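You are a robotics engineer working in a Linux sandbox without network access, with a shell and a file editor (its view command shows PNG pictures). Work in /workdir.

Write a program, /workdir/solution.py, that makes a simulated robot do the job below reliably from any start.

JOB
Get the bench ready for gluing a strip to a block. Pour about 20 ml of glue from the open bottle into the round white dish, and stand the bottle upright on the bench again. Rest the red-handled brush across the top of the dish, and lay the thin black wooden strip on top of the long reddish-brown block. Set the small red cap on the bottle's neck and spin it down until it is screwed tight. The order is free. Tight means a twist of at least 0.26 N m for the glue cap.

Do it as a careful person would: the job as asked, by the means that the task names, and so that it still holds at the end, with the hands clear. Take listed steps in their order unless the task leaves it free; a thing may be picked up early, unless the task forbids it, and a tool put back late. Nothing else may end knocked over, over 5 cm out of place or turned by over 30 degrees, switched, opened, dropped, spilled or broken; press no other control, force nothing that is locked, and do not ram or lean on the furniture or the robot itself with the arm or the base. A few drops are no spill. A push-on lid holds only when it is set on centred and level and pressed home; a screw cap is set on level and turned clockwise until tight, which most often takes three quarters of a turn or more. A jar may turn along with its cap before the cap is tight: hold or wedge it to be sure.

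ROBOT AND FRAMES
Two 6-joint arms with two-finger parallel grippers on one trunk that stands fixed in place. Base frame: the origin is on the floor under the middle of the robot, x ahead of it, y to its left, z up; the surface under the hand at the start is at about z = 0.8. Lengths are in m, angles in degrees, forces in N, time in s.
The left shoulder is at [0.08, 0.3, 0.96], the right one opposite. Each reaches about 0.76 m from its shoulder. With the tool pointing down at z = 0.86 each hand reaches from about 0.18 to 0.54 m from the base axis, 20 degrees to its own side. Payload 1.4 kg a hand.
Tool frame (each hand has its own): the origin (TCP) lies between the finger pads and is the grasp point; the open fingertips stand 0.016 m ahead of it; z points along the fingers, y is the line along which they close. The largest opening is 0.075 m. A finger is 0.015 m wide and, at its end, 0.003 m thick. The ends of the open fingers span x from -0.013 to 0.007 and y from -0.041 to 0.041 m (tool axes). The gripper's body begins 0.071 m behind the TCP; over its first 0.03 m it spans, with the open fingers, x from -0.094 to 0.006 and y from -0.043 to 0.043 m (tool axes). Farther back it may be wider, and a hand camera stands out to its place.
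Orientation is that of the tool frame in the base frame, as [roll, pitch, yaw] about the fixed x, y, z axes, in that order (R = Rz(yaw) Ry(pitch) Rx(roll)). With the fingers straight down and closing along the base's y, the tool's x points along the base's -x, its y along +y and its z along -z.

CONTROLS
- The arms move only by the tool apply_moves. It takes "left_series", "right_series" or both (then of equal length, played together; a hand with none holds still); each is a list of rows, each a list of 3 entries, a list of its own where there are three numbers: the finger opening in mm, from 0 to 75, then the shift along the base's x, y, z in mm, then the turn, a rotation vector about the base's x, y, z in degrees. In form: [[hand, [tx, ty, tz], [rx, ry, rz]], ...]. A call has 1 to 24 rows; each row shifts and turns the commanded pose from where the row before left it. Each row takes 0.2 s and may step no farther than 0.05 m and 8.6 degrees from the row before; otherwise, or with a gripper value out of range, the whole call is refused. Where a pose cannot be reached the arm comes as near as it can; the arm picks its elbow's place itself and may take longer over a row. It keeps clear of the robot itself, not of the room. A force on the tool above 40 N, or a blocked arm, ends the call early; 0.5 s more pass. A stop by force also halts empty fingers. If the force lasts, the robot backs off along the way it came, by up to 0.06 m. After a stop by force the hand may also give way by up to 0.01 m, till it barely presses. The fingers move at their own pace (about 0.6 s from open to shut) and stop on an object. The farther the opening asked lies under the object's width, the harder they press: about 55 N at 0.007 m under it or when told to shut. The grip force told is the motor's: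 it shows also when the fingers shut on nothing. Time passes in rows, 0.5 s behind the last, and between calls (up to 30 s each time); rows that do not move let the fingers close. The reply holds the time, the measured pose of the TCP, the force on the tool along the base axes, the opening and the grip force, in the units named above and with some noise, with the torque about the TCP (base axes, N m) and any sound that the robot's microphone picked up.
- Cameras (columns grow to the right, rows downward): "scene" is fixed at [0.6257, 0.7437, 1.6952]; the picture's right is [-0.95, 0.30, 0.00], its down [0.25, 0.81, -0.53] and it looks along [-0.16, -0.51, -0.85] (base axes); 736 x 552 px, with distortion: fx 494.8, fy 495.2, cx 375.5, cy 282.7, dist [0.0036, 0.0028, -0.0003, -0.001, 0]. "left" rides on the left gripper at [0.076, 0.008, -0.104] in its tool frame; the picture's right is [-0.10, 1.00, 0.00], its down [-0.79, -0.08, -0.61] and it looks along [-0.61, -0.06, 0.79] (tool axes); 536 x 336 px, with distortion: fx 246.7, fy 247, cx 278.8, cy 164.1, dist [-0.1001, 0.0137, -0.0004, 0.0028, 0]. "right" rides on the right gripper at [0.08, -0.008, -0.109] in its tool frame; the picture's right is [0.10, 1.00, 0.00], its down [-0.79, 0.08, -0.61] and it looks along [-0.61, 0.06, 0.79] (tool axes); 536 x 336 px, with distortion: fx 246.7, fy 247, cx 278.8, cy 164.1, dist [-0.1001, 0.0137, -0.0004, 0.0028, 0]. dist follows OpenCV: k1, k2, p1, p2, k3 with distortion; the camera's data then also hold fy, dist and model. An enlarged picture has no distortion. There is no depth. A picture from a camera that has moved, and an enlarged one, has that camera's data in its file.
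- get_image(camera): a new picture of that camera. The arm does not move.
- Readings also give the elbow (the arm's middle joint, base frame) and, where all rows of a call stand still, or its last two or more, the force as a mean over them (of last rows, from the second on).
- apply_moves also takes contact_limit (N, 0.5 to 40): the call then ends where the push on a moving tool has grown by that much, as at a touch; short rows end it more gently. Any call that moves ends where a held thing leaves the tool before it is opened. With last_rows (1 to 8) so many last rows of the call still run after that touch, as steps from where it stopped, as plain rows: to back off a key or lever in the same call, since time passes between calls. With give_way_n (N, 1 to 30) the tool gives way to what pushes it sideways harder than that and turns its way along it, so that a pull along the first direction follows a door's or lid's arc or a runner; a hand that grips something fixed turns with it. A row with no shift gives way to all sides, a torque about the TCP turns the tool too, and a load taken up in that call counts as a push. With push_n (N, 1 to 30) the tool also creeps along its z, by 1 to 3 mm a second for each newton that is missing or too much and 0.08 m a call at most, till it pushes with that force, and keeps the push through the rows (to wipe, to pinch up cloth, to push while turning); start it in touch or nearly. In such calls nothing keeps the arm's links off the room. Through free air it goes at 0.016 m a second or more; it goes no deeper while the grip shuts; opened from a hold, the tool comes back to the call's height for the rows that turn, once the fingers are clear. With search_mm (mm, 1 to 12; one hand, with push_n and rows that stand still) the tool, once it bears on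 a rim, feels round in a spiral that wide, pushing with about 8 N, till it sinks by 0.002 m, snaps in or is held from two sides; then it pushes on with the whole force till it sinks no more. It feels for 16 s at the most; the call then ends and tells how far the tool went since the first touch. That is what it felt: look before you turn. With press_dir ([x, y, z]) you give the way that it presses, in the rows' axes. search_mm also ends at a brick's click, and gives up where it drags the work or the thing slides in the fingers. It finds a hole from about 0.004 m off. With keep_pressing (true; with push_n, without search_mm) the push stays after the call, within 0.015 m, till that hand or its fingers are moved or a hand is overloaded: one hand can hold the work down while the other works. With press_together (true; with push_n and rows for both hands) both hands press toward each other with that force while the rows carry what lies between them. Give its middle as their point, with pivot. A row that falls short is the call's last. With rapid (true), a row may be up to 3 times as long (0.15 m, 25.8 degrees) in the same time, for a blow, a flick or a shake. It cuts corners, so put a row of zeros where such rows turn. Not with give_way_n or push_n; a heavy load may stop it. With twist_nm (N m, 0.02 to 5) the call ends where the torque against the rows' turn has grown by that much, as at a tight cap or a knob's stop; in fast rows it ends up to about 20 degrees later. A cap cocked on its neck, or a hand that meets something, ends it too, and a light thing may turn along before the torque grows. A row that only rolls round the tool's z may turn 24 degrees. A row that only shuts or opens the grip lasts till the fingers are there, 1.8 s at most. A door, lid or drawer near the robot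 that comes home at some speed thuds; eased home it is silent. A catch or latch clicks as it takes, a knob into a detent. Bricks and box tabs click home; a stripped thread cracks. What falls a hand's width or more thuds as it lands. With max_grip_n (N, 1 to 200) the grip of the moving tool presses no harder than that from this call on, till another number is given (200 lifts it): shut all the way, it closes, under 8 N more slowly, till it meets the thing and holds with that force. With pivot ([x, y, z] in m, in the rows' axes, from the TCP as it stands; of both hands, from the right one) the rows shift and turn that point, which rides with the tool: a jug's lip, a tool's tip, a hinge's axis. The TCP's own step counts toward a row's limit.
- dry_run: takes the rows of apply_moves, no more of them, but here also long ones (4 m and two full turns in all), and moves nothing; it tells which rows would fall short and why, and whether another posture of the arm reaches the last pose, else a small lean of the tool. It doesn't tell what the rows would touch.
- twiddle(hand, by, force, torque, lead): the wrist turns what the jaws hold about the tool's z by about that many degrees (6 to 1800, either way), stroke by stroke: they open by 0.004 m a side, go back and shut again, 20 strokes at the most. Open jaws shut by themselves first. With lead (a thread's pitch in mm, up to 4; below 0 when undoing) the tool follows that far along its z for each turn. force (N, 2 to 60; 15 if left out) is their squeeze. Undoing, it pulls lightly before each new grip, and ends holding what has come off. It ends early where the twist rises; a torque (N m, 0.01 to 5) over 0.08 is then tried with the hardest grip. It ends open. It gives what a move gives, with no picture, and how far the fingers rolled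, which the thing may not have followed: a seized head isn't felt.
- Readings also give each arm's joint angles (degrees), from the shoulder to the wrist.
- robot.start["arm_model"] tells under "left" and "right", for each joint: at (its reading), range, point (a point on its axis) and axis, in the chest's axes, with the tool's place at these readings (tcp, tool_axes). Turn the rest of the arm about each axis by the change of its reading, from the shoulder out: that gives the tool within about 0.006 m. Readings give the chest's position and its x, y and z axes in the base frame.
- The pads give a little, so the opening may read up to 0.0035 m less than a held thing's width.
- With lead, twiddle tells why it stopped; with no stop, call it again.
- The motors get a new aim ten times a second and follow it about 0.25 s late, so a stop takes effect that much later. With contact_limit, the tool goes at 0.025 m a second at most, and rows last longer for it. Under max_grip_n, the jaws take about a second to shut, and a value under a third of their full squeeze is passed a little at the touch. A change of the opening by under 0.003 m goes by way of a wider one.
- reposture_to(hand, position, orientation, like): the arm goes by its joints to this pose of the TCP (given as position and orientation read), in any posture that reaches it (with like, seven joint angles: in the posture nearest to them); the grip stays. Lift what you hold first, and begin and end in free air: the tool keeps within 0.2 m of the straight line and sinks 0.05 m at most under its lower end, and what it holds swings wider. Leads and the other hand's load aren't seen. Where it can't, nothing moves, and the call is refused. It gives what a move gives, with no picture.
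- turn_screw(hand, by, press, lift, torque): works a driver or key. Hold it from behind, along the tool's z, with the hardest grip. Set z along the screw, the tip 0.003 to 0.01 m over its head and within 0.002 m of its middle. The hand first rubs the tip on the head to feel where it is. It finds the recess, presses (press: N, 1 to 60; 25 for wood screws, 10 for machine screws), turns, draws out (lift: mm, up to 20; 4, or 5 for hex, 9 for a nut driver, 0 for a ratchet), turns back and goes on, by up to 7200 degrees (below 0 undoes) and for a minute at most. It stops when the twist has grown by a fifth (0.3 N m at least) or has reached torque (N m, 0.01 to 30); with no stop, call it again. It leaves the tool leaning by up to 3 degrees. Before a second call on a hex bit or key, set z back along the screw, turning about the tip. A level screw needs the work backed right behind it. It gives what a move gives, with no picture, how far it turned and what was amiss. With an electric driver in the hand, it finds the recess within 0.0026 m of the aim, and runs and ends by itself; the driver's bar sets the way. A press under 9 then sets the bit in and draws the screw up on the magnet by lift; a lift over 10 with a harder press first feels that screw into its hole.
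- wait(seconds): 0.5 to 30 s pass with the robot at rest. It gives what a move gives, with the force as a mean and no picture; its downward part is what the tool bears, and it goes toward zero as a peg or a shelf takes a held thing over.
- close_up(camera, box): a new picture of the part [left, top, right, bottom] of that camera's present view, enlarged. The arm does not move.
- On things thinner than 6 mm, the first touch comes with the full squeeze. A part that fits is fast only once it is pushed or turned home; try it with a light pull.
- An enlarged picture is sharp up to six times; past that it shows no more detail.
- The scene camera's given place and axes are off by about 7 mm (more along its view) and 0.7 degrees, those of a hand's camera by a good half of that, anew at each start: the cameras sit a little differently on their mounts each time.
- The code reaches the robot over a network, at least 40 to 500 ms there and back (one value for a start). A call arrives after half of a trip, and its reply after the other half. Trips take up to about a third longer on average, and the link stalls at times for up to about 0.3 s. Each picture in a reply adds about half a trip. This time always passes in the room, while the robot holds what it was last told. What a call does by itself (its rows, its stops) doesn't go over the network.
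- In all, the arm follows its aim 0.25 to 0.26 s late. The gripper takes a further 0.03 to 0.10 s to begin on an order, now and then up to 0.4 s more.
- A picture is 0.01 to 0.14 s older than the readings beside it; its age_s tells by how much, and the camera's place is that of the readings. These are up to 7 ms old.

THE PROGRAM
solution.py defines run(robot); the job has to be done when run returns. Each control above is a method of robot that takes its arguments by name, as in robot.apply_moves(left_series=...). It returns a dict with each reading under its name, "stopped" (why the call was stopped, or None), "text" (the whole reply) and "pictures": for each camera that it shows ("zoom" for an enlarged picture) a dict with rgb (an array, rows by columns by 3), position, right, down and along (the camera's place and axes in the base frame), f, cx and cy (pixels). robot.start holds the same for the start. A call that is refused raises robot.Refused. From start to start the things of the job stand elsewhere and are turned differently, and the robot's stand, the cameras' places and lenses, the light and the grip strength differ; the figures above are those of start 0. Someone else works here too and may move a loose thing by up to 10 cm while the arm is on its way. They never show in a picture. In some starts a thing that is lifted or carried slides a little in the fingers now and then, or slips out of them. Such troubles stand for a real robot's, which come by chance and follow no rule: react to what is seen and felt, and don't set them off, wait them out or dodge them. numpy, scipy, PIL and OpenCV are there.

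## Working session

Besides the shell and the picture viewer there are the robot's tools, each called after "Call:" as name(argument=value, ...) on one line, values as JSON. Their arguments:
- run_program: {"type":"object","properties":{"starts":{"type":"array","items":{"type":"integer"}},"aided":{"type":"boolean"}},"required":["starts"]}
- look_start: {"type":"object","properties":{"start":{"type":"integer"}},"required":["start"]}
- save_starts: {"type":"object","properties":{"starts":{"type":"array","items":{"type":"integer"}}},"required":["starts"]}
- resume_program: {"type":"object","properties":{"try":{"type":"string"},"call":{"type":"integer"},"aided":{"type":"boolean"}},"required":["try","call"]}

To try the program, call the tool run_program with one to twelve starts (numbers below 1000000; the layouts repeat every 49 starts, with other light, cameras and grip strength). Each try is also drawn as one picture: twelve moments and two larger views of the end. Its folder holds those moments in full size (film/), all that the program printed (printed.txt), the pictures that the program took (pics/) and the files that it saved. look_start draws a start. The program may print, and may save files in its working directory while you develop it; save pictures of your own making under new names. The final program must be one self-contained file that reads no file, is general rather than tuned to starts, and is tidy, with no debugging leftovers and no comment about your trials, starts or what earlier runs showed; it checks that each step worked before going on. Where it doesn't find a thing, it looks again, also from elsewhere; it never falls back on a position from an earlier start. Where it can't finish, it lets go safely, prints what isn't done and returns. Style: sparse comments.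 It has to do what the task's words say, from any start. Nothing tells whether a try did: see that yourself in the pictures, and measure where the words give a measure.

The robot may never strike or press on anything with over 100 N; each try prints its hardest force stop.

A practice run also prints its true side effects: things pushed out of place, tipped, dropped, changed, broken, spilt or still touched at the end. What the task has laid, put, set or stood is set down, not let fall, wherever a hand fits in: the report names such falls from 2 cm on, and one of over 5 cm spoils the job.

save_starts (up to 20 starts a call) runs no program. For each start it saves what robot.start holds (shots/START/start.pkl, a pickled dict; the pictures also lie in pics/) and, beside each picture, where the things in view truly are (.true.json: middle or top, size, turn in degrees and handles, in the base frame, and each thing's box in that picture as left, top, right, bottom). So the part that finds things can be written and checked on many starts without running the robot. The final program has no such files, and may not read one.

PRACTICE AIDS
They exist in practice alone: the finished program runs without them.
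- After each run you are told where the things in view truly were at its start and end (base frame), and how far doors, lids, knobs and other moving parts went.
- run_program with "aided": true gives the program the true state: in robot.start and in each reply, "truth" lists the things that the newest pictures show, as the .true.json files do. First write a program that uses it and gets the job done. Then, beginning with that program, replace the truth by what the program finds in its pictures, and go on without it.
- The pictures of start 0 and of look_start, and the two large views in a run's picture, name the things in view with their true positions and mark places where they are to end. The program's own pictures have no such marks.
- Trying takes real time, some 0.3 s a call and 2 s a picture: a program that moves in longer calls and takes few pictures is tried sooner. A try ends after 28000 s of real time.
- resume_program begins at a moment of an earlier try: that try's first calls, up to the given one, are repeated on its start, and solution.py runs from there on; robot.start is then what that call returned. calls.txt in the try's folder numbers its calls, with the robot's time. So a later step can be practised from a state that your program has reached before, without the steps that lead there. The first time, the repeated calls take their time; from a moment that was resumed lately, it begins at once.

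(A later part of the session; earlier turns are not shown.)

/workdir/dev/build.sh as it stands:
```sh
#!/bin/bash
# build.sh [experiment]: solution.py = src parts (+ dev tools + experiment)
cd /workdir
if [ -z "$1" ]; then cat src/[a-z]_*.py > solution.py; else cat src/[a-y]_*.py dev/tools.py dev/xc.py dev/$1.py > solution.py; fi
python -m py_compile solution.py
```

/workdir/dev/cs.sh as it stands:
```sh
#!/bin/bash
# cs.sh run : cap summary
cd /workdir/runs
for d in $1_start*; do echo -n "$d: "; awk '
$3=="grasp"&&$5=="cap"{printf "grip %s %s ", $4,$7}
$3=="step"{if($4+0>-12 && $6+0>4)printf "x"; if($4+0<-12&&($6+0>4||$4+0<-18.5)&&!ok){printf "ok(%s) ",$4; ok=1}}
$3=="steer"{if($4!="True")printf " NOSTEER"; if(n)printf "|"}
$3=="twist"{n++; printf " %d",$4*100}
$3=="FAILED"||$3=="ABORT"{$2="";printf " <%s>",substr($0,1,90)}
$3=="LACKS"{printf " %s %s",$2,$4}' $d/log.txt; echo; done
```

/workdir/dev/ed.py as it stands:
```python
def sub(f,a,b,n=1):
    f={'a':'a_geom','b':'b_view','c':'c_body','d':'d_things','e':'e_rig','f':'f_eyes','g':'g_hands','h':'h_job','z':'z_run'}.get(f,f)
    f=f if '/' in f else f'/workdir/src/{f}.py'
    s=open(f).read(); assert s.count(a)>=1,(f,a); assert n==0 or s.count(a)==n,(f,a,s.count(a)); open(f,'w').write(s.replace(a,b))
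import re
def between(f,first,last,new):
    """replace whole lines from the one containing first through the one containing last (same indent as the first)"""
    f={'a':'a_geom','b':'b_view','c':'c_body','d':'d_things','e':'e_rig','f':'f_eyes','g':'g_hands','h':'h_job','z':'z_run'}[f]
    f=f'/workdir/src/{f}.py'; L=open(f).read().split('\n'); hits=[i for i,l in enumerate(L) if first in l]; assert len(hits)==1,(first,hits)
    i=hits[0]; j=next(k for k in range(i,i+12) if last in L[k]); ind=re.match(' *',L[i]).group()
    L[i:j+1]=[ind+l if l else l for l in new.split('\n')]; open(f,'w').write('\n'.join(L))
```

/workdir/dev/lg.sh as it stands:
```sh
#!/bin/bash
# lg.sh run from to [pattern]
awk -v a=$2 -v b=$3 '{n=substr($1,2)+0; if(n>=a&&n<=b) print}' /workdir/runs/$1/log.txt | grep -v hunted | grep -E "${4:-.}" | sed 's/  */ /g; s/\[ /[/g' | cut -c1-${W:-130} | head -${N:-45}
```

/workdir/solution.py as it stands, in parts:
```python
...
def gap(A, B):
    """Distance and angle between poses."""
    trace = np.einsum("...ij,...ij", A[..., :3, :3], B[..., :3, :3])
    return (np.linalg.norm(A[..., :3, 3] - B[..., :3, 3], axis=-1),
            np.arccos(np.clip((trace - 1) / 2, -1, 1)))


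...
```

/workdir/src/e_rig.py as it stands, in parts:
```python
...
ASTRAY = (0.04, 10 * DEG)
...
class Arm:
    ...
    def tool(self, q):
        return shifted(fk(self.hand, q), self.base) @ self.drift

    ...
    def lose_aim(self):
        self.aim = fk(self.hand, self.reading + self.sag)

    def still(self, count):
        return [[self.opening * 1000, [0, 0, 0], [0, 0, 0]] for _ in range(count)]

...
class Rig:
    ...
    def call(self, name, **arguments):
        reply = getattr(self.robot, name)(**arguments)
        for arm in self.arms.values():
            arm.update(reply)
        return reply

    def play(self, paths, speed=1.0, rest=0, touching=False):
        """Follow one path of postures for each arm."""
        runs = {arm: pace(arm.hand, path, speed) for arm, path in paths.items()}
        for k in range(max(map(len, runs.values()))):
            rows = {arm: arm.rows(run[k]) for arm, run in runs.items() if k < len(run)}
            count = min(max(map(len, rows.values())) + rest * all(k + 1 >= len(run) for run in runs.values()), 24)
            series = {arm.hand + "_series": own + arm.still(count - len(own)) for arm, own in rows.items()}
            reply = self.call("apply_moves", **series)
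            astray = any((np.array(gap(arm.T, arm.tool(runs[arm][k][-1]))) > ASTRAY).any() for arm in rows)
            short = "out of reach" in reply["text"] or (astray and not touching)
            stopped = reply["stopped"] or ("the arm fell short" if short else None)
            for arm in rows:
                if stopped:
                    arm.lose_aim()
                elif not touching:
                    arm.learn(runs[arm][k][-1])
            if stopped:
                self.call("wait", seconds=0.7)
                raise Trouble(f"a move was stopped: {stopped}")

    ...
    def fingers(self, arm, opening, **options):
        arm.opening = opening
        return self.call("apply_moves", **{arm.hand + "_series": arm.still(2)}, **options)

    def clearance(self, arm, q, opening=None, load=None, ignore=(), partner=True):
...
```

Call:
run_program(starts=[213,218,219,220,221,222,223,224,225,226,227,228], aided=true)

```text
start 213: the program ran to its end; ended at 667 s after 335 calls; force stops 0; side effects: none; picture: runs/071_start213/film.png
truly, at the start (base frame, m): glue bottle middle [0.582, 0.107, 0.857], turned 148.0 degrees; glue dish middle [0.601, -0.206, 0.817], turned 160.0 degrees; cork-faced assembly bench top [0.59, 0.02, 0.8], turned -180.0 degrees; glue brush middle [0.33, 0.331, 0.808], turned 65.0 degrees; ebony strip middle [0.447, 0.005, 0.803], turned -78.0 degrees; mahogany block middle [0.407, -0.298, 0.809], turned -116.0 degrees; glue cap middle [0.47, 0.17, 0.812], turned -180.0 degrees; felt buffing block middle [0.64, 0.19, 0.815], turned -180.0 degrees
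truly, at the end (base frame, m): glue bottle middle [0.455, -0.04, 0.857], turned 148.0 degrees; glue dish middle [0.601, -0.206, 0.817], turned 160.0 degrees; cork-faced assembly bench top [0.59, 0.02, 0.8], turned -180.0 degrees; glue brush middle [0.607, -0.207, 0.842], turned -31.0 degrees; ebony strip middle [0.407, -0.299, 0.821], turned -117.0 degrees; mahogany block middle [0.407, -0.298, 0.809], turned -116.0 degrees; glue cap middle [0.455, -0.04, 0.906], turned -123.0 degrees
lacks [] poured 18.3 cpu 40 wall 1310

start 218: the program ran to its end; ended at 433 s after 253 calls; force stops 0; side effects: none; picture: runs/071_start218/film.png
truly, at the start (base frame, m): glue bottle middle [0.416, -0.138, 0.857], turned -106.0 degrees; glue dish middle [0.671, -0.28, 0.817], turned 147.0 degrees; cork-faced assembly bench top [0.59, 0.02, 0.8], turned -180.0 degrees; glue brush middle [0.461, 0.181, 0.808], turned 25.0 degrees; ebony strip middle [0.523, -0.281, 0.803], turned -3.0 degrees; mahogany block middle [0.528, -0.438, 0.809], turned -136.0 degrees; glue cap middle [0.47, -0.078, 0.812], turned -180.0 degrees; felt buffing block middle [0.64, -0.058, 0.815], turned -180.0 degrees
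truly, at the end (base frame, m): glue bottle middle [0.422, -0.179, 0.857], turned -106.0 degrees; glue dish middle [0.672, -0.279, 0.817], turned 148.0 degrees; cork-faced assembly bench top [0.59, 0.02, 0.8], turned -180.0 degrees; glue brush middle [0.678, -0.278, 0.842], turned -23.0 degrees; ebony strip middle [0.528, -0.438, 0.821], turned 45.0 degrees; mahogany block middle [0.528, -0.438, 0.809], turned -135.0 degrees; glue cap middle [0.422, -0.179, 0.906], turned -114.0 degrees
SHORT 215 ["left hand out of reach, approached as far as the arm can: row 1 (row 1: the arm can't take that pose from this posture; short by 0.0 m and 3.0 degrees)"]
lacks [] poured 19.3 cpu 33 wall 1135

start 219: the program ran to its end; ended at 474 s after 244 calls; force stops 0; side effects: none; picture: runs/071_start219/film.png
truly, at the start (base frame, m): glue bottle middle [0.57, -0.059, 0.857], turned -171.0 degrees; glue dish middle [0.409, -0.203, 0.817], turned 97.0 degrees; cork-faced assembly bench top [0.59, 0.07, 0.8], turned -180.0 degrees; glue brush middle [0.432, 0.258, 0.808], turned -176.0 degrees; ebony strip middle [0.446, -0.01, 0.803], turned 102.0 degrees; mahogany block middle [0.471, -0.379, 0.809], turned -114.0 degrees; glue cap middle [0.47, 0.071, 0.812], turned -180.0 degrees; felt buffing block middle [0.64, 0.091, 0.815], turned -180.0 degrees
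truly, at the end (base frame, m): glue bottle middle [0.344, -0.006, 0.857], turned -137.0 degrees; glue dish middle [0.409, -0.203, 0.817], turned 97.0 degrees; cork-faced assembly bench top [0.59, 0.07, 0.8], turned -180.0 degrees; glue brush middle [0.412, -0.207, 0.842], turned 136.0 degrees; ebony strip middle [0.467, -0.378, 0.821], turned 66.0 degrees; mahogany block middle [0.471, -0.379, 0.809], turned -114.0 degrees; glue cap middle [0.344, -0.006, 0.906], turned -116.0 degrees
lacks [] poured 18.8 cpu 39 wall 1170

start 220: the program ran to its end; ended at 497 s after 307 calls; force stops 0; side effects: none; picture: runs/071_start220/film.png
truly, at the start (base frame, m): glue bottle middle [0.594, 0.061, 0.857], turned -112.0 degrees; glue dish middle [0.689, -0.095, 0.817], turned 146.0 degrees; cork-faced assembly bench top [0.64, 0.07, 0.8], turned -180.0 degrees; glue brush middle [0.611, 0.266, 0.808], turned -62.0 degrees; ebony strip middle [0.453, -0.037, 0.803], turned -131.0 degrees; mahogany block middle [0.424, -0.287, 0.809], turned 33.0 degrees; glue cap middle [0.52, 0.064, 0.812], turned -180.0 degrees; felt buffing block middle [0.69, 0.084, 0.815], turned -180.0 degrees
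truly, at the end (base frame, m): glue bottle middle [0.47, -0.04, 0.857], turned -112.0 degrees; glue dish middle [0.689, -0.095, 0.817], turned 146.0 degrees; cork-faced assembly bench top [0.64, 0.07, 0.8], turned -180.0 degrees; glue brush middle [0.686, -0.097, 0.842], turned -160.0 degrees; ebony strip middle [0.424, -0.288, 0.821], turned -147.0 degrees; mahogany block middle [0.424, -0.286, 0.809], turned 33.0 degrees; glue cap middle [0.47, -0.04, 0.906], turned -116.0 degrees
lacks [] poured 20.4 cpu 37 wall 1144

start 221: the program ran to its end; ended at 521 s after 280 calls; force stops 0; side effects: none; picture: runs/071_start221/film.png
truly, at the start (base frame, m): glue bottle middle [0.397, -0.082, 0.857], turned 159.0 degrees; glue dish middle [0.568, -0.214, 0.817], turned -39.0 degrees; cork-faced assembly bench top [0.59, 0.02, 0.8], turned -180.0 degrees; glue brush middle [0.412, 0.335, 0.808], turned -70.0 degrees; ebony strip middle [0.486, -0.078, 0.803], turned -73.0 degrees; mahogany block middle [0.382, -0.262, 0.809], turned -93.0 degrees; glue cap middle [0.412, 0.12, 0.812], turned -180.0 degrees; felt buffing block middle [0.582, 0.14, 0.815], turned -180.0 degrees
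truly, at the end (base frame, m): glue bottle middle [0.413, -0.007, 0.857], turned -172.0 degrees; glue dish middle [0.568, -0.214, 0.817], turned -39.0 degrees; cork-faced assembly bench top [0.59, 0.02, 0.8], turned -180.0 degrees; glue brush middle [0.566, -0.217, 0.842], turned 131.0 degrees; ebony strip middle [0.381, -0.263, 0.821], turned -93.0 degrees; mahogany block middle [0.382, -0.262, 0.809], turned -94.0 degrees; glue cap middle [0.413, -0.007, 0.906], turned -127.0 degrees
STOP 241 row 12 (left hand): the held thing left the tool; the 
rest_brush failed: a move was stopped: stopped in row 12 (left hand): the held thing left the tool; the commanded pose is now the measured one
lacks [] poured 19.9 cpu 42 wall 1109

start 222: the program ran to its end; ended at 541 s after 325 calls; force stops 0; side effects: none; picture: runs/071_start222/film.png
truly, at the start (base frame, m): glue bottle middle [0.603, -0.145, 0.857], turned -161.0 degrees; glue dish middle [0.634, -0.279, 0.817], turned -145.0 degrees; cork-faced assembly bench top [0.59, 0.02, 0.8], turned -180.0 degrees; glue brush middle [0.404, 0.137, 0.808], turned -41.0 degrees; ebony strip middle [0.477, -0.353, 0.803], turned -122.0 degrees; mahogany block middle [0.427, -0.473, 0.809], turned -159.0 degrees; glue cap middle [0.47, -0.072, 0.812], turned -180.0 degrees; felt buffing block middle [0.64, -0.052, 0.815], turned -180.0 degrees
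truly, at the end (base frame, m): glue bottle middle [0.389, -0.177, 0.857], turned 177.0 degrees; glue dish middle [0.634, -0.279, 0.817], turned -145.0 degrees; cork-faced assembly bench top [0.59, 0.02, 0.8], turned -180.0 degrees; glue brush middle [0.629, -0.285, 0.842], turned -112.0 degrees; ebony strip middle [0.426, -0.473, 0.821], turned -159.0 degrees; mahogany block middle [0.427, -0.473, 0.809], turned -159.0 degrees; glue cap middle [0.389, -0.177, 0.906], turned -116.0 degrees
pour failed: the bottle has slid in the fingers
STOP 287 row 1 (right hand): the held thing left the tool; the 
rest_brush failed: a move was stopped: stopped in row 1 (right hand): the held thing left the tool; the commanded pose is now the measured one
lacks [] poured 19.9 cpu 42 wall 1203

start 223: the program ran to its end; ended at 423 s after 251 calls; force stops 0; side effects: none; picture: runs/071_start223/film.png
truly, at the start (base frame, m): glue bottle middle [0.449, -0.017, 0.857], turned 98.0 degrees; glue dish middle [0.37, -0.118, 0.817], turned 125.0 degrees; cork-faced assembly bench top [0.59, 0.07, 0.8], turned -180.0 degrees; glue brush middle [0.517, 0.339, 0.808], turned 78.0 degrees; ebony strip middle [0.345, 0.011, 0.803], turned 21.0 degrees; mahogany block middle [0.374, -0.29, 0.809], turned 174.0 degrees; glue cap middle [0.423, 0.17, 0.812], turned -180.0 degrees; felt buffing block middle [0.593, 0.19, 0.815], turned -180.0 degrees
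truly, at the end (base frame, m): glue bottle middle [0.485, -0.001, 0.857], turned 109.0 degrees; glue dish middle [0.37, -0.118, 0.817], turned 125.0 degrees; cork-faced assembly bench top [0.59, 0.07, 0.8], turned -180.0 degrees; glue brush middle [0.373, -0.119, 0.842], turned -40.0 degrees; ebony strip middle [0.374, -0.291, 0.821], turned -6.0 degrees; mahogany block middle [0.374, -0.29, 0.809], turned 174.0 degrees
lacks [] poured 19.3 cpu 42 wall 1088

start 224: the program ran to its end; ended at 662 s after 376 calls; force stops 0; side effects: none; picture: runs/071_start224/film.png
truly, at the start (base frame, m): glue bottle middle [0.608, -0.012, 0.857], turned 132.0 degrees; glue dish middle [0.626, -0.127, 0.817], turned 43.0 degrees; cork-faced assembly bench top [0.64, 0.12, 0.8], turned -180.0 degrees; glue brush middle [0.593, 0.364, 0.808], turned 133.0 degrees; ebony strip middle [0.502, -0.077, 0.803], turned 108.0 degrees; mahogany block middle [0.592, -0.318, 0.809], turned -74.0 degrees; glue cap middle [0.52, 0.148, 0.812], turned -180.0 degrees; felt buffing block middle [0.69, 0.168, 0.815], turned -180.0 degrees
truly, at the end (base frame, m): glue bottle middle [0.471, -0.071, 0.857], turned 151.0 degrees; glue dish middle [0.627, -0.126, 0.817], turned 43.0 degrees; cork-faced assembly bench top [0.64, 0.12, 0.8], turned -180.0 degrees; glue brush middle [0.633, -0.125, 0.842], turned 24.0 degrees; ebony strip middle [0.593, -0.317, 0.821], turned -74.0 degrees; mahogany block middle [0.592, -0.318, 0.809], turned -74.0 degrees; glue cap middle [0.471, -0.071, 0.906], turned -131.0 degrees
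lacks [] poured 20.4 cpu 45 wall 1201

start 225: the program ran to its end; ended at 445 s after 272 calls; force stops 0; side effects: none; picture: runs/071_start225/film.png
truly, at the start (base frame, m): glue bottle middle [0.581, -0.061, 0.857], turned 85.0 degrees; glue dish middle [0.712, -0.14, 0.817], turned -62.0 degrees; cork-faced assembly bench top [0.59, 0.07, 0.8], turned -180.0 degrees; glue brush middle [0.594, 0.404, 0.808], turned 71.0 degrees; ebony strip middle [0.391, 0.018, 0.803], turned -141.0 degrees; mahogany block middle [0.452, -0.158, 0.809], turned -57.0 degrees; glue cap middle [0.555, 0.17, 0.812], turned -180.0 degrees; felt buffing block middle [0.725, 0.19, 0.815], turned -180.0 degrees
truly, at the end (base frame, m): glue bottle middle [0.488, 0.065, 0.857], turned 99.0 degrees; glue dish middle [0.713, -0.14, 0.817], turned -62.0 degrees; cork-faced assembly bench top [0.59, 0.07, 0.8], turned -180.0 degrees; glue brush middle [0.719, -0.137, 0.842], turned 2.0 degrees; ebony strip middle [0.45, -0.157, 0.821], turned 123.0 degrees; mahogany block middle [0.452, -0.158, 0.809], turned -57.0 degrees; glue cap middle [0.488, 0.065, 0.906], turned -117.0 degrees
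lacks [] poured 20.9 cpu 33 wall 1048

start 226: the program ran to its end; ended at 453 s after 294 calls; force stops 0; side effects: none; picture: runs/071_start226/film.png
truly, at the start (base frame, m): glue bottle middle [0.59, -0.077, 0.857], turned -124.0 degrees; glue dish middle [0.647, -0.184, 0.817], turned -102.0 degrees; cork-faced assembly bench top [0.64, 0.02, 0.8], turned -180.0 degrees; glue brush middle [0.399, 0.141, 0.808], turned -88.0 degrees; ebony strip middle [0.439, -0.124, 0.803], turned -101.0 degrees; mahogany block middle [0.527, -0.355, 0.809], turned 60.0 degrees; glue cap middle [0.52, 0.053, 0.812], turned -180.0 degrees; felt buffing block middle [0.69, 0.073, 0.815], turned -180.0 degrees
truly, at the end (base frame, m): glue bottle middle [0.467, -0.077, 0.857], turned -132.0 degrees; glue dish middle [0.647, -0.184, 0.817], turned -102.0 degrees; cork-faced assembly bench top [0.64, 0.02, 0.8], turned -180.0 degrees; glue brush middle [0.649, -0.181, 0.842], turned 169.0 degrees; ebony strip middle [0.528, -0.355, 0.821], turned -120.0 degrees; mahogany block middle [0.527, -0.355, 0.809], turned 60.0 degrees; glue cap middle [0.467, -0.077, 0.906], turned -125.0 degrees
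lacks [] poured 19.9 cpu 34 wall 1086

start 227: the program ran to its end; ended at 452 s after 249 calls; force stops 0; side effects: none; picture: runs/071_start227/film.png
truly, at the start (base frame, m): glue bottle middle [0.499, 0.029, 0.857], turned -83.0 degrees; glue dish middle [0.692, -0.181, 0.817], turned -132.0 degrees; cork-faced assembly bench top [0.59, 0.02, 0.8], turned -180.0 degrees; glue brush middle [0.406, 0.236, 0.808], turned 65.0 degrees; ebony strip middle [0.463, -0.089, 0.803], turned 41.0 degrees; mahogany block middle [0.401, -0.254, 0.809], turned 103.0 degrees; glue cap middle [0.505, 0.12, 0.812], turned -180.0 degrees; felt buffing block middle [0.675, 0.14, 0.815], turned -180.0 degrees
truly, at the end (base frame, m): glue bottle middle [0.421, -0.005, 0.857], turned -85.0 degrees; glue dish middle [0.692, -0.181, 0.817], turned -132.0 degrees; cork-faced assembly bench top [0.59, 0.02, 0.8], turned -180.0 degrees; glue brush middle [0.698, -0.182, 0.842], turned -8.0 degrees; ebony strip middle [0.4, -0.254, 0.821], turned -76.0 degrees; mahogany block middle [0.401, -0.254, 0.809], turned 103.0 degrees; glue cap middle [0.421, -0.005, 0.906], turned -116.0 degrees
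lacks [] poured 19.9 cpu 30 wall 1162

start 228: the program ran to its end; ended at 503 s after 332 calls; force stops 0; side effects: none; picture: runs/071_start228/film.png
truly, at the start (base frame, m): glue bottle middle [0.598, -0.06, 0.857], turned 164.0 degrees; glue dish middle [0.537, -0.227, 0.817], turned -49.0 degrees; cork-faced assembly bench top [0.59, 0.07, 0.8], turned -180.0 degrees; glue brush middle [0.596, 0.214, 0.808], turned -160.0 degrees; ebony strip middle [0.392, -0.031, 0.803], turned 70.0 degrees; mahogany block middle [0.438, -0.365, 0.809], turned 22.0 degrees; glue cap middle [0.47, 0.059, 0.812], turned -180.0 degrees; felt buffing block middle [0.64, 0.079, 0.815], turned -180.0 degrees
truly, at the end (base frame, m): glue bottle middle [0.384, -0.181, 0.857], turned 128.0 degrees; glue dish middle [0.537, -0.227, 0.817], turned -49.0 degrees; cork-faced assembly bench top [0.59, 0.07, 0.8], turned -180.0 degrees; glue brush middle [0.551, -0.225, 0.841], turned -144.0 degrees; ebony strip middle [0.441, -0.366, 0.821], turned 23.0 degrees; mahogany block middle [0.438, -0.365, 0.809], turned 22.0 degrees; glue cap middle [0.384, -0.181, 0.906], turned -134.0 degrees
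STOP 273 row 8 (left hand): the held thing left the tool; the c
rest_brush failed: a move was stopped: stopped in row 8 (left hand): the held thing left the tool; the commanded pose is now the measured one
lacks [] poured 19.3 cpu 53 wall 1084
```

```bash
cd /workdir/dev; N=30 W=150 ./lg.sh 071_start218 205 228; sed -n 210,220p ../runs/071_start218/calls.txt | tr '\n' ';'; echo; ./cs.sh 071 | cut -c1-200; tail -3 ../runs/071_start223/log.txt
```

```text
[205 349s] twist 0.06 0.09 w 0.0274
[206 352s] twist 0.09 0.11 w 0.0274
[209 358s] steer True [6.9 3.4 1.6] cap [-90.0, 0, [0.894, 0.918]] bottle yaw -105.0
[211 364s] twist 0.27 0.35 w 0.027
[212 366s] twist 0.38 0.44 w 0.027
[213 367s] twist 0.43 0.52 w 0.027
[214 369s] twist 0.49 0.59 w 0.0271
[220 377s] released right
[220 377s] END tighten
[220 377s] BEGIN rest_brush
210 361.4 s apply_moves;211 363.8 s apply_moves;212 365.5 s apply_moves;213 367.1 s apply_moves;214 368.8 s apply_moves;215 370.7 s apply_moves;216 372.6 s apply_moves;217 373.4 s apply_moves;218 374.7 s apply_moves;219 377.4 s apply_moves;220 377.5 s get_image;
071_start213: grip left 30 xxxxxxxok(-17.9)  5 6 4 4| 6 8 5 8| 3 5 4 6| 2 8 5 5| 24 34 36 47 666s] []
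071_start218: grip right 15 ok(-17.9)  6 5 7 4| 4 7 6 9| 8 6 8 6| 6 2 6 9| 27 38 43 49 432s] []
071_start219: grip left 15 ok(-18.3)  8 6 6 8| 6 6 6 7| 6 5 4 10| 8 6 6 7| 26 32 35 45 52 472s] []
071_start220: grip left 30 ok(-17.7)  3 4 4 6| 2 2 6 8| 2 4 5 6 NOSTEER| 2 4 6 3 NOSTEER| 19 25 30 36 42 48 497s] []
071_start221: grip left 15 ok(-17.8)  6 3 3 6| 4 3 6 9| 4 6 4 4| 6 4 8 6| 24 33 40 46 51 <[242  FAILED rest_brush a move was stopped: stopped in row 12 (left hand): the held thing > 519s] []
071_start222:  <[78  FAILED pour the bottle has slid in the fingers>grip right 15 ok(-18.2)  2 6 6 4| 6 7 6 5| 5 8 8 6| 8 4 4 5| 30 33 38 48 <[288  FAILED rest_brush a move was stopped: stopped in row
071_start223: grip left 30 ok(-18.1)  6 8 9 4| 6 5 7 6| 4 4 6 8| 5 8 8 4| 26 34 40 48 52 422s] []
071_start224: grip left 30 xxxok(-18.6)  7 8 5 6| 4 7 7 6| 2 6 5 6| 7 10 4 6| 26 36 42 47 47 50 661s] []
071_start225: grip left 15 ok(-18.5)  6 10 4 0| 3 10 6 4| 6 4 1 -2| 8 8 5 2| 25 36 44 50 444s] []
071_start226: grip left 30 xok(-18.4)  5 0 2 3| 6 6 8 4| 2 5 9 5| 4 4 7 7| 28 32 42 48 453s] []
071_start227: grip left 15 ok(-18.1)  6 6 2 4| 5 2 4 2| 7 5 6 0| 2 2 6 5| 22 32 36 40 50 450s] []
071_start228: grip right 30 xxok(-18.5)  4 6 6 5| 6 10 6 5| 8 8 3 4| 6 4 9 4| 24 34 43 47 <[274  FAILED rest_brush a move was stopped: stopped in row 8 (left hand): the held thing l> 503s] []
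[247 417s] released left
[247 417s] END rest_brush
[251 422s] LACKS []
```

View /workdir/runs/071_start223/film.png

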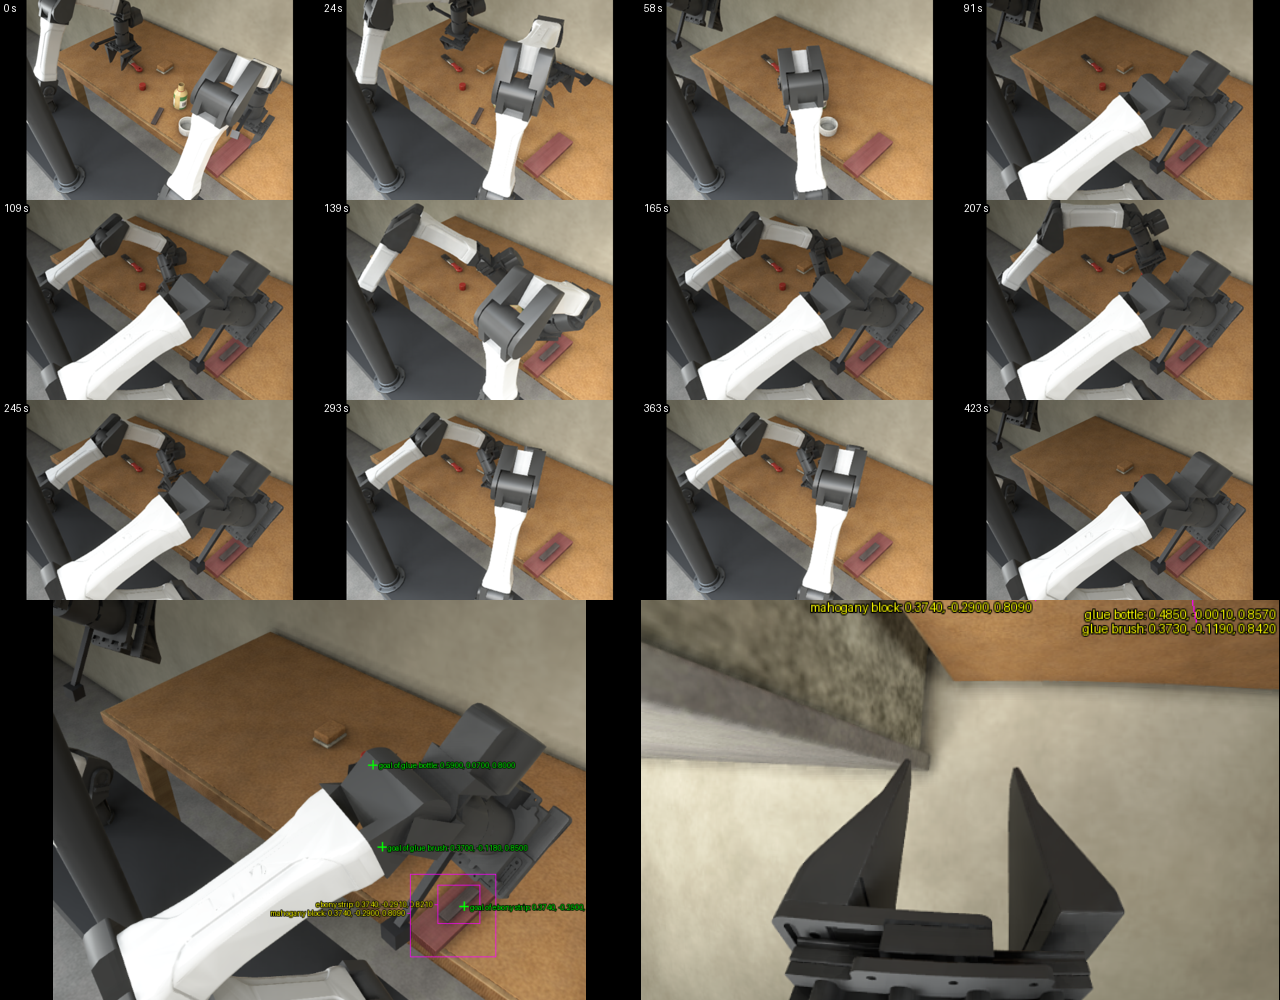

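```bash
cd /workdir/dev; grep -n "fingers(" ../src/*.py | cut -c1-120; python - <<'E'
from ed import *
sub('e','''            reply = self.call("apply_moves", **series)
            astray = any((np.array(gap(arm.T, arm.tool(runs[arm][k][-1]))) > ASTRAY).any() for arm in rows)
            short = "out of reach" in reply["text"] or (astray and not touching)
            stopped = reply["stopped"] or ("the arm fell short" if short else None)
''','''            stopped = self.move(series)
            if not touching and any(np.greater(gap(arm.T, arm.tool(runs[arm][k][-1])), ASTRAY).any() for arm in rows):
                stopped = stopped or "the arm did not get there"
''')
sub('e','''    def play(self, paths''','''    def move(self, series, **options):
        """Send rows; returns why they ended early, if they did."""
        reply = self.call("apply_moves", **series, **options)
        return reply["stopped"] or ("the arm fell short" if "out of reach" in reply["text"] else None)

    def play(self, paths''')
sub('e','''        return self.call("apply_moves", **{arm.hand + "_series": arm.still(2)}, **options)
''','''        if self.move({arm.hand + "_series": arm.still(2)}, **options):
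            arm.lose_aim()
''')
E
./build.sh; cd ..; awk 'length>120{print FILENAME": "FNR}' solution.py; python -m pyflakes solution.py 2>&1 | head; grep -n "def move" -A42 src/e_rig.py; diff dev/final_v1.py solution.py | grep -c '^>'; cp solution.py dev/final_v2.py
```

```text
../src/e_rig.py:180:    def fingers(self, arm, opening, **options):
../src/g_hands.py:176:        rig.fingers(arm, 0.002)
../src/g_hands.py:200:        rig.fingers(arm, opening)
../src/g_hands.py:216:        rig.fingers(arm, 0, max_grip_n=45 if off_middle(grip) else squeeze)
../src/g_hands.py:310:        self.rig.fingers(arm, opening)
../src/h_job.py:255:        rig.fingers(turner, 0.05)
../src/h_job.py:275:            rig.fingers(turner, 0, max_grip_n=40)
../src/h_job.py:285:            rig.fingers(turner, 0.05)
python3.13: No module named pyflakes
147:    def move(self, series, **options):
148-        """Send rows; returns why they ended early, if they did."""
149-        reply = self.call("apply_moves", **series, **options)
150-        return reply["stopped"] or ("the arm fell short" if "out of reach" in reply["text"] else None)
151-
152-    def play(self, paths, speed=1.0, rest=0, touching=False):
153-        """Follow one path of postures for each arm."""
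154-        runs = {arm: pace(arm.hand, path, speed) for arm, path in paths.items()}
155-        for k in range(max(map(len, runs.values()))):
156-            rows = {arm: arm.rows(run[k]) for arm, run in runs.items() if k < len(run)}
157-            count = min(max(map(len, rows.values())) + rest * all(k + 1 >= len(run) for run in runs.values()), 24)
158-            series = {arm.hand + "_series": own + arm.still(count - len(own)) for arm, own in rows.items()}
159-            stopped = self.move(series)
160-            if not touching and any(np.greater(gap(arm.T, arm.tool(runs[arm][k][-1])), ASTRAY).any() for arm in rows):
161-                stopped = stopped or "the arm did not get there"
162-            for arm in rows:
163-                if stopped:
164-                    arm.lose_aim()
165-                elif not touching:
166-                    arm.learn(runs[arm][k][-1])
167-            if stopped:
168-                self.call("wait", seconds=0.7)
169-                raise Trouble(f"a move was stopped: {stopped}")
170-
171-    def slide(self, arm, T, speed=0.6, rest=0, touching=False):
172-        path = arm.line(arm.T, T)
173-        if arm.slack(path).min() < min(arm.slack(arm.q), 0) - 2 * DEG:
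174-            raise Trouble("a straight move leaves the arm's reach")
175-        self.play({arm: path}, speed, rest, touching)
176-
177-    def settle(self, arm, T, within=0.0015, tries=5):
178-        for _ in range(tries):
179-            distance, angle = gap(arm.T, T)
180-            if distance < within and angle < within * 10:
181-                break
182-            self.slide(arm, T, 0.5, rest=1)
183-
184-    def fingers(self, arm, opening, **options):
185-        arm.opening = opening
186-        if self.move({arm.hand + "_series": arm.still(2)}, **options):
187-            arm.lose_aim()
188-
189-    def clearance(self, arm, q, opening=None, load=None, ignore=(), partner=True):
69
```

Call:
run_program(starts=[1027,1042,1013,1014,1015,1016,1017,1018,1019,1029,1030,1031])

```text
start 1027: the program ran to its end; ended at 544 s after 338 calls; force stops 0; side effects: none; picture: runs/072_start1027/film.png
truly, at the start (base frame, m): glue bottle middle [0.635, 0.045, 0.857], turned -133.0 degrees; glue dish middle [0.765, -0.139, 0.817], turned -157.0 degrees; cork-faced assembly bench top [0.54, 0.12, 0.8], turned -180.0 degrees; glue brush middle [0.624, 0.325, 0.808], turned -11.0 degrees; ebony strip middle [0.54, 0.123, 0.803], turned 161.0 degrees; mahogany block middle [0.483, -0.264, 0.809], turned 37.0 degrees; glue cap middle [0.589, 0.22, 0.812], turned -180.0 degrees; felt buffing block middle [0.759, 0.24, 0.815], turned -180.0 degrees
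truly, at the end (base frame, m): glue bottle middle [0.441, -0.039, 0.857], turned -103.0 degrees; glue dish middle [0.765, -0.139, 0.817], turned -157.0 degrees; cork-faced assembly bench top [0.54, 0.12, 0.8], turned -180.0 degrees; glue brush middle [0.762, -0.138, 0.842], turned -167.0 degrees; ebony strip middle [0.482, -0.264, 0.821], turned 37.0 degrees; mahogany block middle [0.483, -0.264, 0.809], turned 37.0 degrees; glue cap middle [0.441, -0.039, 0.906], turned -144.0 degrees

start 1042: the program ran to its end; ended at 519 s after 333 calls; force stops 0; side effects: none; picture: runs/072_start1042/film.png
truly, at the start (base frame, m): glue bottle middle [0.602, 0.0, 0.857], turned 28.0 degrees; glue dish middle [0.717, -0.23, 0.817], turned 149.0 degrees; cork-faced assembly bench top [0.49, -0.03, 0.8], turned -180.0 degrees; glue brush middle [0.51, 0.22, 0.808], turned 15.0 degrees; ebony strip middle [0.338, -0.148, 0.803], turned -94.0 degrees; mahogany block middle [0.49, -0.259, 0.809], turned 80.0 degrees; glue cap middle [0.521, 0.07, 0.812], turned -180.0 degrees; felt buffing block middle [0.691, 0.09, 0.815], turned -180.0 degrees
truly, at the end (base frame, m): glue bottle middle [0.34, -0.247, 0.857], turned 14.0 degrees; glue dish middle [0.717, -0.23, 0.817], turned 149.0 degrees; cork-faced assembly bench top [0.49, -0.03, 0.8], turned -180.0 degrees; glue brush middle [0.717, -0.228, 0.842], turned -15.0 degrees; ebony strip middle [0.493, -0.26, 0.821], turned -101.0 degrees; mahogany block middle [0.49, -0.259, 0.809], turned 80.0 degrees; glue cap middle [0.34, -0.247, 0.905], turned 176.0 degrees

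start 1013: the program ran to its end; ended at 611 s after 305 calls; force stops 0; side effects: none; picture: runs/072_start1013/film.png
truly, at the start (base frame, m): glue bottle middle [0.695, 0.059, 0.857], turned -146.0 degrees; glue dish middle [0.668, -0.177, 0.817], turned -91.0 degrees; cork-faced assembly bench top [0.64, 0.02, 0.8], turned -180.0 degrees; glue brush middle [0.699, 0.319, 0.808], turned 124.0 degrees; ebony strip middle [0.523, -0.059, 0.803], turned 156.0 degrees; mahogany block middle [0.511, -0.294, 0.809], turned 3.0 degrees; glue cap middle [0.581, 0.12, 0.812], turned -180.0 degrees; felt buffing block middle [0.751, 0.14, 0.815], turned -180.0 degrees
truly, at the end (base frame, m): glue bottle middle [0.467, -0.069, 0.857], turned -125.0 degrees; glue dish middle [0.668, -0.177, 0.817], turned -91.0 degrees; cork-faced assembly bench top [0.64, 0.02, 0.8], turned -180.0 degrees; glue brush middle [0.672, -0.178, 0.842], turned 31.0 degrees; ebony strip middle [0.512, -0.294, 0.821], turned -176.0 degrees; mahogany block middle [0.511, -0.294, 0.809], turned 3.0 degrees; glue cap middle [0.467, -0.069, 0.906], turned -126.0 degrees

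start 1014: the program ran to its end; ended at 538 s after 362 calls; force stops 0; side effects: none; picture: runs/072_start1014/film.png
truly, at the start (base frame, m): glue bottle middle [0.612, -0.163, 0.857], turned -89.0 degrees; glue dish middle [0.647, -0.268, 0.817], turned 176.0 degrees; cork-faced assembly bench top [0.64, 0.12, 0.8], turned -180.0 degrees; glue brush middle [0.533, 0.159, 0.808], turned -143.0 degrees; ebony strip middle [0.392, -0.19, 0.803], turned 96.0 degrees; mahogany block middle [0.438, -0.43, 0.809], turned -148.0 degrees; glue cap middle [0.52, 0.021, 0.812], turned -180.0 degrees; felt buffing block middle [0.69, 0.041, 0.815], turned -180.0 degrees
truly, at the end (base frame, m): glue bottle middle [0.466, -0.11, 0.857], turned -100.0 degrees; glue dish middle [0.647, -0.268, 0.817], turned 176.0 degrees; cork-faced assembly bench top [0.64, 0.12, 0.8], turned -180.0 degrees; glue brush middle [0.653, -0.269, 0.842], turned 143.0 degrees; ebony strip middle [0.435, -0.43, 0.821], turned 32.0 degrees; mahogany block middle [0.438, -0.43, 0.809], turned -148.0 degrees; glue cap middle [0.466, -0.11, 0.906], turned -114.0 degrees

start 1015: the program ran to its end; ended at 551 s after 307 calls; force stops 0; side effects: none; picture: runs/072_start1015/film.png
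truly, at the start (base frame, m): glue bottle middle [0.704, 0.034, 0.857], turned -174.0 degrees; glue dish middle [0.672, -0.202, 0.817], turned -54.0 degrees; cork-faced assembly bench top [0.59, 0.07, 0.8], turned -180.0 degrees; glue brush middle [0.585, 0.347, 0.808], turned 112.0 degrees; ebony strip middle [0.481, 0.011, 0.803], turned 131.0 degrees; mahogany block middle [0.439, -0.153, 0.809], turned 22.0 degrees; glue cap middle [0.541, 0.17, 0.812], turned -180.0 degrees; felt buffing block middle [0.711, 0.19, 0.815], turned -180.0 degrees
truly, at the end (base frame, m): glue bottle middle [0.385, 0.031, 0.857], turned -161.0 degrees; glue dish middle [0.672, -0.202, 0.817], turned -54.0 degrees; cork-faced assembly bench top [0.59, 0.07, 0.8], turned -180.0 degrees; glue brush middle [0.678, -0.2, 0.842], turned 25.0 degrees; ebony strip middle [0.439, -0.156, 0.821], turned -177.0 degrees; mahogany block middle [0.439, -0.153, 0.809], turned 22.0 degrees; glue cap middle [0.385, 0.031, 0.905], turned -137.0 degrees

start 1016: the program ran to its end; ended at 532 s after 268 calls; force stops 0; side effects: none; picture: runs/072_start1016/film.png
truly, at the start (base frame, m): glue bottle middle [0.515, 0.2, 0.857], turned 156.0 degrees; glue dish middle [0.614, 0.13, 0.817], turned 40.0 degrees; cork-faced assembly bench top [0.54, 0.12, 0.8], turned -180.0 degrees; glue brush middle [0.361, 0.435, 0.808], turned 51.0 degrees; ebony strip middle [0.333, 0.185, 0.803], turned 112.0 degrees; mahogany block middle [0.543, -0.096, 0.809], turned -49.0 degrees; glue cap middle [0.42, 0.322, 0.812], turned -180.0 degrees; felt buffing block middle [0.59, 0.342, 0.815], turned -180.0 degrees
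truly, at the end (base frame, m): glue bottle middle [0.439, 0.134, 0.857], turned 125.0 degrees; glue dish middle [0.614, 0.13, 0.817], turned 40.0 degrees; cork-faced assembly bench top [0.54, 0.12, 0.8], turned -180.0 degrees; glue brush middle [0.618, 0.126, 0.842], turned -32.0 degrees; ebony strip middle [0.544, -0.095, 0.821], turned -49.0 degrees; mahogany block middle [0.543, -0.096, 0.809], turned -49.0 degrees; glue cap middle [0.439, 0.134, 0.906], turned -107.0 degrees; felt buffing block middle [0.59, 0.342, 0.815], turned -180.0 degrees
rest_brush failed: a move was stopped: stopped in row 7 (left hand): the held thing left the tool; the commanded pose is now the measured one

start 1017: the program ran to its end; ended at 397 s after 246 calls; force stops 0; side effects: none; picture: runs/072_start1017/film.png
truly, at the start (base frame, m): glue bottle middle [0.395, -0.111, 0.857], turned 30.0 degrees; glue dish middle [0.543, -0.123, 0.817], turned -63.0 degrees; cork-faced assembly bench top [0.59, 0.02, 0.8], turned -180.0 degrees; glue brush middle [0.47, 0.088, 0.808], turned -13.0 degrees; ebony strip middle [0.402, -0.265, 0.803], turned 104.0 degrees; mahogany block middle [0.555, -0.399, 0.809], turned 62.0 degrees; glue cap middle [0.47, 0.014, 0.812], turned -180.0 degrees; felt buffing block middle [0.64, 0.034, 0.815], turned -180.0 degrees
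truly, at the end (base frame, m): glue bottle middle [0.415, -0.182, 0.857], turned 41.0 degrees; glue dish middle [0.543, -0.123, 0.817], turned -63.0 degrees; cork-faced assembly bench top [0.59, 0.02, 0.8], turned -180.0 degrees; glue brush middle [0.547, -0.124, 0.842], turned -48.0 degrees; ebony strip middle [0.556, -0.4, 0.821], turned 62.0 degrees; mahogany block middle [0.555, -0.399, 0.809], turned 62.0 degrees; glue cap middle [0.415, -0.182, 0.905], turned -68.0 degrees

start 1018: the program ran to its end; ended at 557 s after 270 calls; force stops 0; side effects: none; picture: runs/072_start1018/film.png
truly, at the start (base frame, m): glue bottle middle [0.615, 0.089, 0.857], turned 9.0 degrees; glue dish middle [0.524, -0.029, 0.817], turned -99.0 degrees; cork-faced assembly bench top [0.59, 0.02, 0.8], turned -180.0 degrees; glue brush middle [0.404, 0.408, 0.808], turned 54.0 degrees; ebony strip middle [0.416, 0.122, 0.803], turned -9.0 degrees; mahogany block middle [0.468, -0.27, 0.809], turned -32.0 degrees; glue cap middle [0.47, 0.232, 0.812], turned -180.0 degrees; felt buffing block middle [0.64, 0.252, 0.815], turned -180.0 degrees
truly, at the end (base frame, m): glue bottle middle [0.417, 0.067, 0.857], turned -41.0 degrees; glue dish middle [0.524, -0.029, 0.817], turned -99.0 degrees; cork-faced assembly bench top [0.59, 0.02, 0.8], turned -180.0 degrees; glue brush middle [0.527, -0.029, 0.842], turned -9.0 degrees; ebony strip middle [0.467, -0.269, 0.821], turned -32.0 degrees; mahogany block middle [0.468, -0.27, 0.809], turned -32.0 degrees; glue cap middle [0.417, 0.067, 0.906], turned -123.0 degrees

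start 1019: the program ran to its end; ended at 427 s after 237 calls; force stops 0; side effects: none; picture: runs/072_start1019/film.png
truly, at the start (base frame, m): glue bottle middle [0.372, -0.007, 0.857], turned -107.0 degrees; glue dish middle [0.485, -0.046, 0.817], turned 47.0 degrees; cork-faced assembly bench top [0.59, 0.07, 0.8], turned -180.0 degrees; glue brush middle [0.526, 0.287, 0.808], turned 29.0 degrees; ebony strip middle [0.331, 0.089, 0.803], turned 34.0 degrees; mahogany block middle [0.531, -0.244, 0.809], turned -1.0 degrees; glue cap middle [0.411, 0.17, 0.812], turned -180.0 degrees; felt buffing block middle [0.581, 0.19, 0.815], turned -180.0 degrees
truly, at the end (base frame, m): glue bottle middle [0.346, -0.005, 0.857], turned -106.0 degrees; glue dish middle [0.485, -0.046, 0.817], turned 47.0 degrees; cork-faced assembly bench top [0.59, 0.07, 0.8], turned -180.0 degrees; glue brush middle [0.491, -0.052, 0.842], turned -40.0 degrees; ebony strip middle [0.532, -0.243, 0.821], turned -2.0 degrees; mahogany block middle [0.531, -0.244, 0.809], turned -1.0 degrees; glue cap middle [0.346, -0.005, 0.906], turned -139.0 degrees

start 1029: the program ran to its end; ended at 505 s after 255 calls; force stops 0; side effects: none; picture: runs/072_start1029/film.png
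truly, at the start (base frame, m): glue bottle middle [0.593, 0.138, 0.857], turned 177.0 degrees; glue dish middle [0.521, 0.037, 0.817], turned 127.0 degrees; cork-faced assembly bench top [0.64, 0.07, 0.8], turned -180.0 degrees; glue brush middle [0.536, 0.54, 0.808], turned -64.0 degrees; ebony strip middle [0.518, 0.207, 0.803], turned -85.0 degrees; mahogany block middle [0.544, -0.076, 0.809], turned 1.0 degrees; glue cap middle [0.52, 0.323, 0.812], turned -180.0 degrees; felt buffing block middle [0.69, 0.343, 0.815], turned -180.0 degrees
truly, at the end (base frame, m): glue bottle middle [0.435, 0.175, 0.857], turned 161.0 degrees; glue dish middle [0.521, 0.037, 0.817], turned 127.0 degrees; cork-faced assembly bench top [0.64, 0.07, 0.8], turned -180.0 degrees; glue brush middle [0.531, 0.035, 0.842], turned -24.0 degrees; ebony strip middle [0.541, -0.078, 0.821], turned 0.0 degrees; mahogany block middle [0.544, -0.076, 0.809], turned 1.0 degrees; glue cap middle [0.435, 0.175, 0.906], turned -128.0 degrees

start 1030: the program ran to its end; ended at 529 s after 267 calls; force stops 0; side effects: none; picture: runs/072_start1030/film.png
truly, at the start (base frame, m): glue bottle middle [0.423, 0.109, 0.857], turned 100.0 degrees; glue dish middle [0.639, -0.141, 0.817], turned -142.0 degrees; cork-faced assembly bench top [0.54, 0.07, 0.8], turned -180.0 degrees; glue brush middle [0.545, 0.365, 0.808], turned 62.0 degrees; ebony strip middle [0.388, -0.087, 0.803], turned 82.0 degrees; mahogany block middle [0.379, -0.267, 0.809], turned -96.0 degrees; glue cap middle [0.469, 0.17, 0.812], turned -180.0 degrees; felt buffing block middle [0.639, 0.19, 0.815], turned -180.0 degrees
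truly, at the end (base frame, m): glue bottle middle [0.442, -0.006, 0.857], turned 91.0 degrees; glue dish middle [0.64, -0.141, 0.817], turned -141.0 degrees; cork-faced assembly bench top [0.54, 0.07, 0.8], turned -180.0 degrees; glue brush middle [0.646, -0.138, 0.842], turned -21.0 degrees; ebony strip middle [0.381, -0.269, 0.821], turned 84.0 degrees; mahogany block middle [0.379, -0.267, 0.809], turned -96.0 degrees; glue cap middle [0.442, -0.006, 0.906], turned -129.0 degrees

start 1031: the program ran to its end; ended at 469 s after 264 calls; force stops 0; side effects: none; picture: runs/072_start1031/film.png
truly, at the start (base frame, m): glue bottle middle [0.692, 0.007, 0.857], turned 146.0 degrees; glue dish middle [0.483, -0.135, 0.817], turned -2.0 degrees; cork-faced assembly bench top [0.64, 0.22, 0.8], turned -180.0 degrees; glue brush middle [0.515, 0.365, 0.808], turned -128.0 degrees; ebony strip middle [0.434, -0.021, 0.803], turned 94.0 degrees; mahogany block middle [0.564, -0.375, 0.809], turned -178.0 degrees; glue cap middle [0.52, 0.137, 0.812], turned -180.0 degrees; felt buffing block middle [0.69, 0.157, 0.815], turned -180.0 degrees
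truly, at the end (base frame, m): glue bottle middle [0.403, -0.005, 0.857], turned 176.0 degrees; glue dish middle [0.483, -0.135, 0.817], turned -2.0 degrees; cork-faced assembly bench top [0.64, 0.22, 0.8], turned -180.0 degrees; glue brush middle [0.486, -0.135, 0.842], turned 152.0 degrees; ebony strip middle [0.563, -0.374, 0.821], turned 2.0 degrees; mahogany block middle [0.564, -0.375, 0.809], turned -178.0 degrees; glue cap middle [0.403, -0.005, 0.905], turned -130.0 degrees
```

```bash
cd /workdir/dev; sed -n '/^class View/,/def project/p' ../src/b_view.py | head -50; grep -n "def zoom" -A22 ../src/f_eyes.py; grep -n "def screened" -A14 ../src/f_eyes.py; cat ../runs/072_start1027/pics/$(ls ../runs/072_start1027/pics | grep zoom.json | head -1) | tr -d ' \n' | cut -c1-500
```

```text
class View:
    """A picture with its lens and the best estimate of where it was taken."""

    def __init__(self, picture, T, cork=None):
        self.rgb = np.asarray(picture["rgb"])
        self.shape = self.rgb.shape[:2]
        self.f = np.array([picture["f"], picture.get("fy", picture["f"])], float)
        self.c = np.array([picture["cx"], picture["cy"]], float) - 0.5
        self.dist = np.array(picture.get("dist", np.zeros(5)), float)
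        self.T = T
        self.hidden = np.zeros(self.shape, bool)
        self.located = False
        smooth = cv2.GaussianBlur(self.rgb.astype(np.float32), (0, 0), 0.8) + 4
        self.tone = np.dstack([np.log(smooth[..., 0] / smooth[..., 1]), np.log(smooth[..., 1] / smooth[..., 2]),
                               np.log(smooth.mean(-1))])
        self.cork = self.cork_tone() if cork is None else cork
        self.maps = {}

    def cork_tone(self):
        tone = self.tone[::3, ::3].reshape(-1, 3)
        tone = tone[(tone[:, 0] > 0.05) & (tone[:, 0] < 0.5) & (tone[:, 1] > 0.24) & (tone[:, 1] < 0.7)]
        return np.median(tone, 0) if len(tone) > 300 else np.array([0.27, 0.41, 4.6], np.float32)

    def colour(self, name):
        """How much each pixel looks like a material, judged against the cork."""
        if name not in self.maps:
            self.maps[name] = COLOURS[name](*np.moveaxis(self.tone - self.cork, -1, 0)).astype(np.float32)
        return self.maps[name]

    def contrast(self):
        """The picture with its differences in hue from the cork raised above those in light."""
        if "contrast" not in self.maps:
            cork = unit(np.exp([self.cork[0], 0, -self.cork[1]]))
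            self.maps["contrast"] = (self.rgb @ (4 * np.eye(3) - 3 * np.outer(cork, cork))).astype(np.float32)
        return self.maps["contrast"]

    def without(self, mask):
        view = copy.copy(self)
        view.hidden = self.hidden | mask
        return view

    def project(self, points):
71:    def zoom(self, arm, view, points):
72-        """An enlarged picture around some points from the hand that took the view."""
73-        picture = self.rig.robot.close_up(camera=arm.hand, box=view.frame(points))["pictures"]["zoom"]
74-        T = arm.T @ arm.mount @ pose(self.axes[arm.hand].T @ camera_pose(picture)[:3, :3])
75-        return self.mask(View(picture, T, view.cork), arm)
76-
77-    def around(self, thing, reach=130):
78-        """An enlarged picture of a thing's surroundings from the fixed camera."""
79-        return self.scene(self.overview.frame(thing.place + box([-reach, reach], [-reach, reach], [0, 60])))
80-
81-    def tiles(self):
82-        """Enlarged pictures from the fixed camera that together cover the arms' workplace."""
83-        x, y = mesh(np.linspace(0.25, 0.78, 24), np.linspace(-0.52, 0.6, 48))
84-        uv = self.overview.project(np.c_[x, y, np.full(len(x), BENCH)])
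85-        uv = uv[self.overview.inside(uv)]
86-        size = np.array(self.overview.shape[::-1])
87-        step = size / np.clip(1150 / self.overview.scale(np.array([0.5, 0, BENCH])), 2, 3.6)
88-        views = []
89-        while len(uv) > 15:
90-            corners = np.clip(uv[::3, None] - step * [[0, 0], [0, 1], [1, 0], [1, 1]], 0, size - step).reshape(-1, 2)
91-            covered = (abs(uv - (corners + step / 2)[:, None]) <= step / 2 + 0.1).all(-1)
92-            best = np.argmax(covered @ (1 + np.linalg.norm(uv - uv.mean(0), axis=1) ** 3))
93-            views.append(self.scene(np.r_[corners[best], corners[best] + step]))
201:    def screened(self, view, thing=None):
202-        """The view without the things that could cover this one or be mistaken for it."""
203-        covers, larger = [np.zeros(view.shape, bool)], True
204-        for other in self.rig.things.values():
205-            larger &= other is not thing
206-            if other.known and other is not thing and (thing is None or other is not thing.support):
207-                if larger or other.place[2] > BENCH + 0.01:
208-                    covers.append(other.silhouette(view))
209-        return view.without(grow(np.any(covers, 0), 2))
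210-
211-    def ground(self, view, support=None):
212-        """Where the view shows what may lie around a thing: cork, its support, or the drop at the front."""
213-        height, width = view.shape
214-        v, u = mesh(np.arange(0, height, 4) + 1.5, np.arange(0, width, 4) + 1.5)
215-        beyond = on_plane(view.T, view.rays(np.c_[u, v]))[:, 0] < self.rig.low[0] + 0.012
{"position":[0.6266,0.7626,1.3829],"right":[-0.9949,0.1009,0.0],"down":[0.0576,0.5676,-0.8213],"along":[-0.0828,-0.8171,-0.5706],"f":1192.2,"cx":117.3,"cy":13.3,"age_s":0.032}
```

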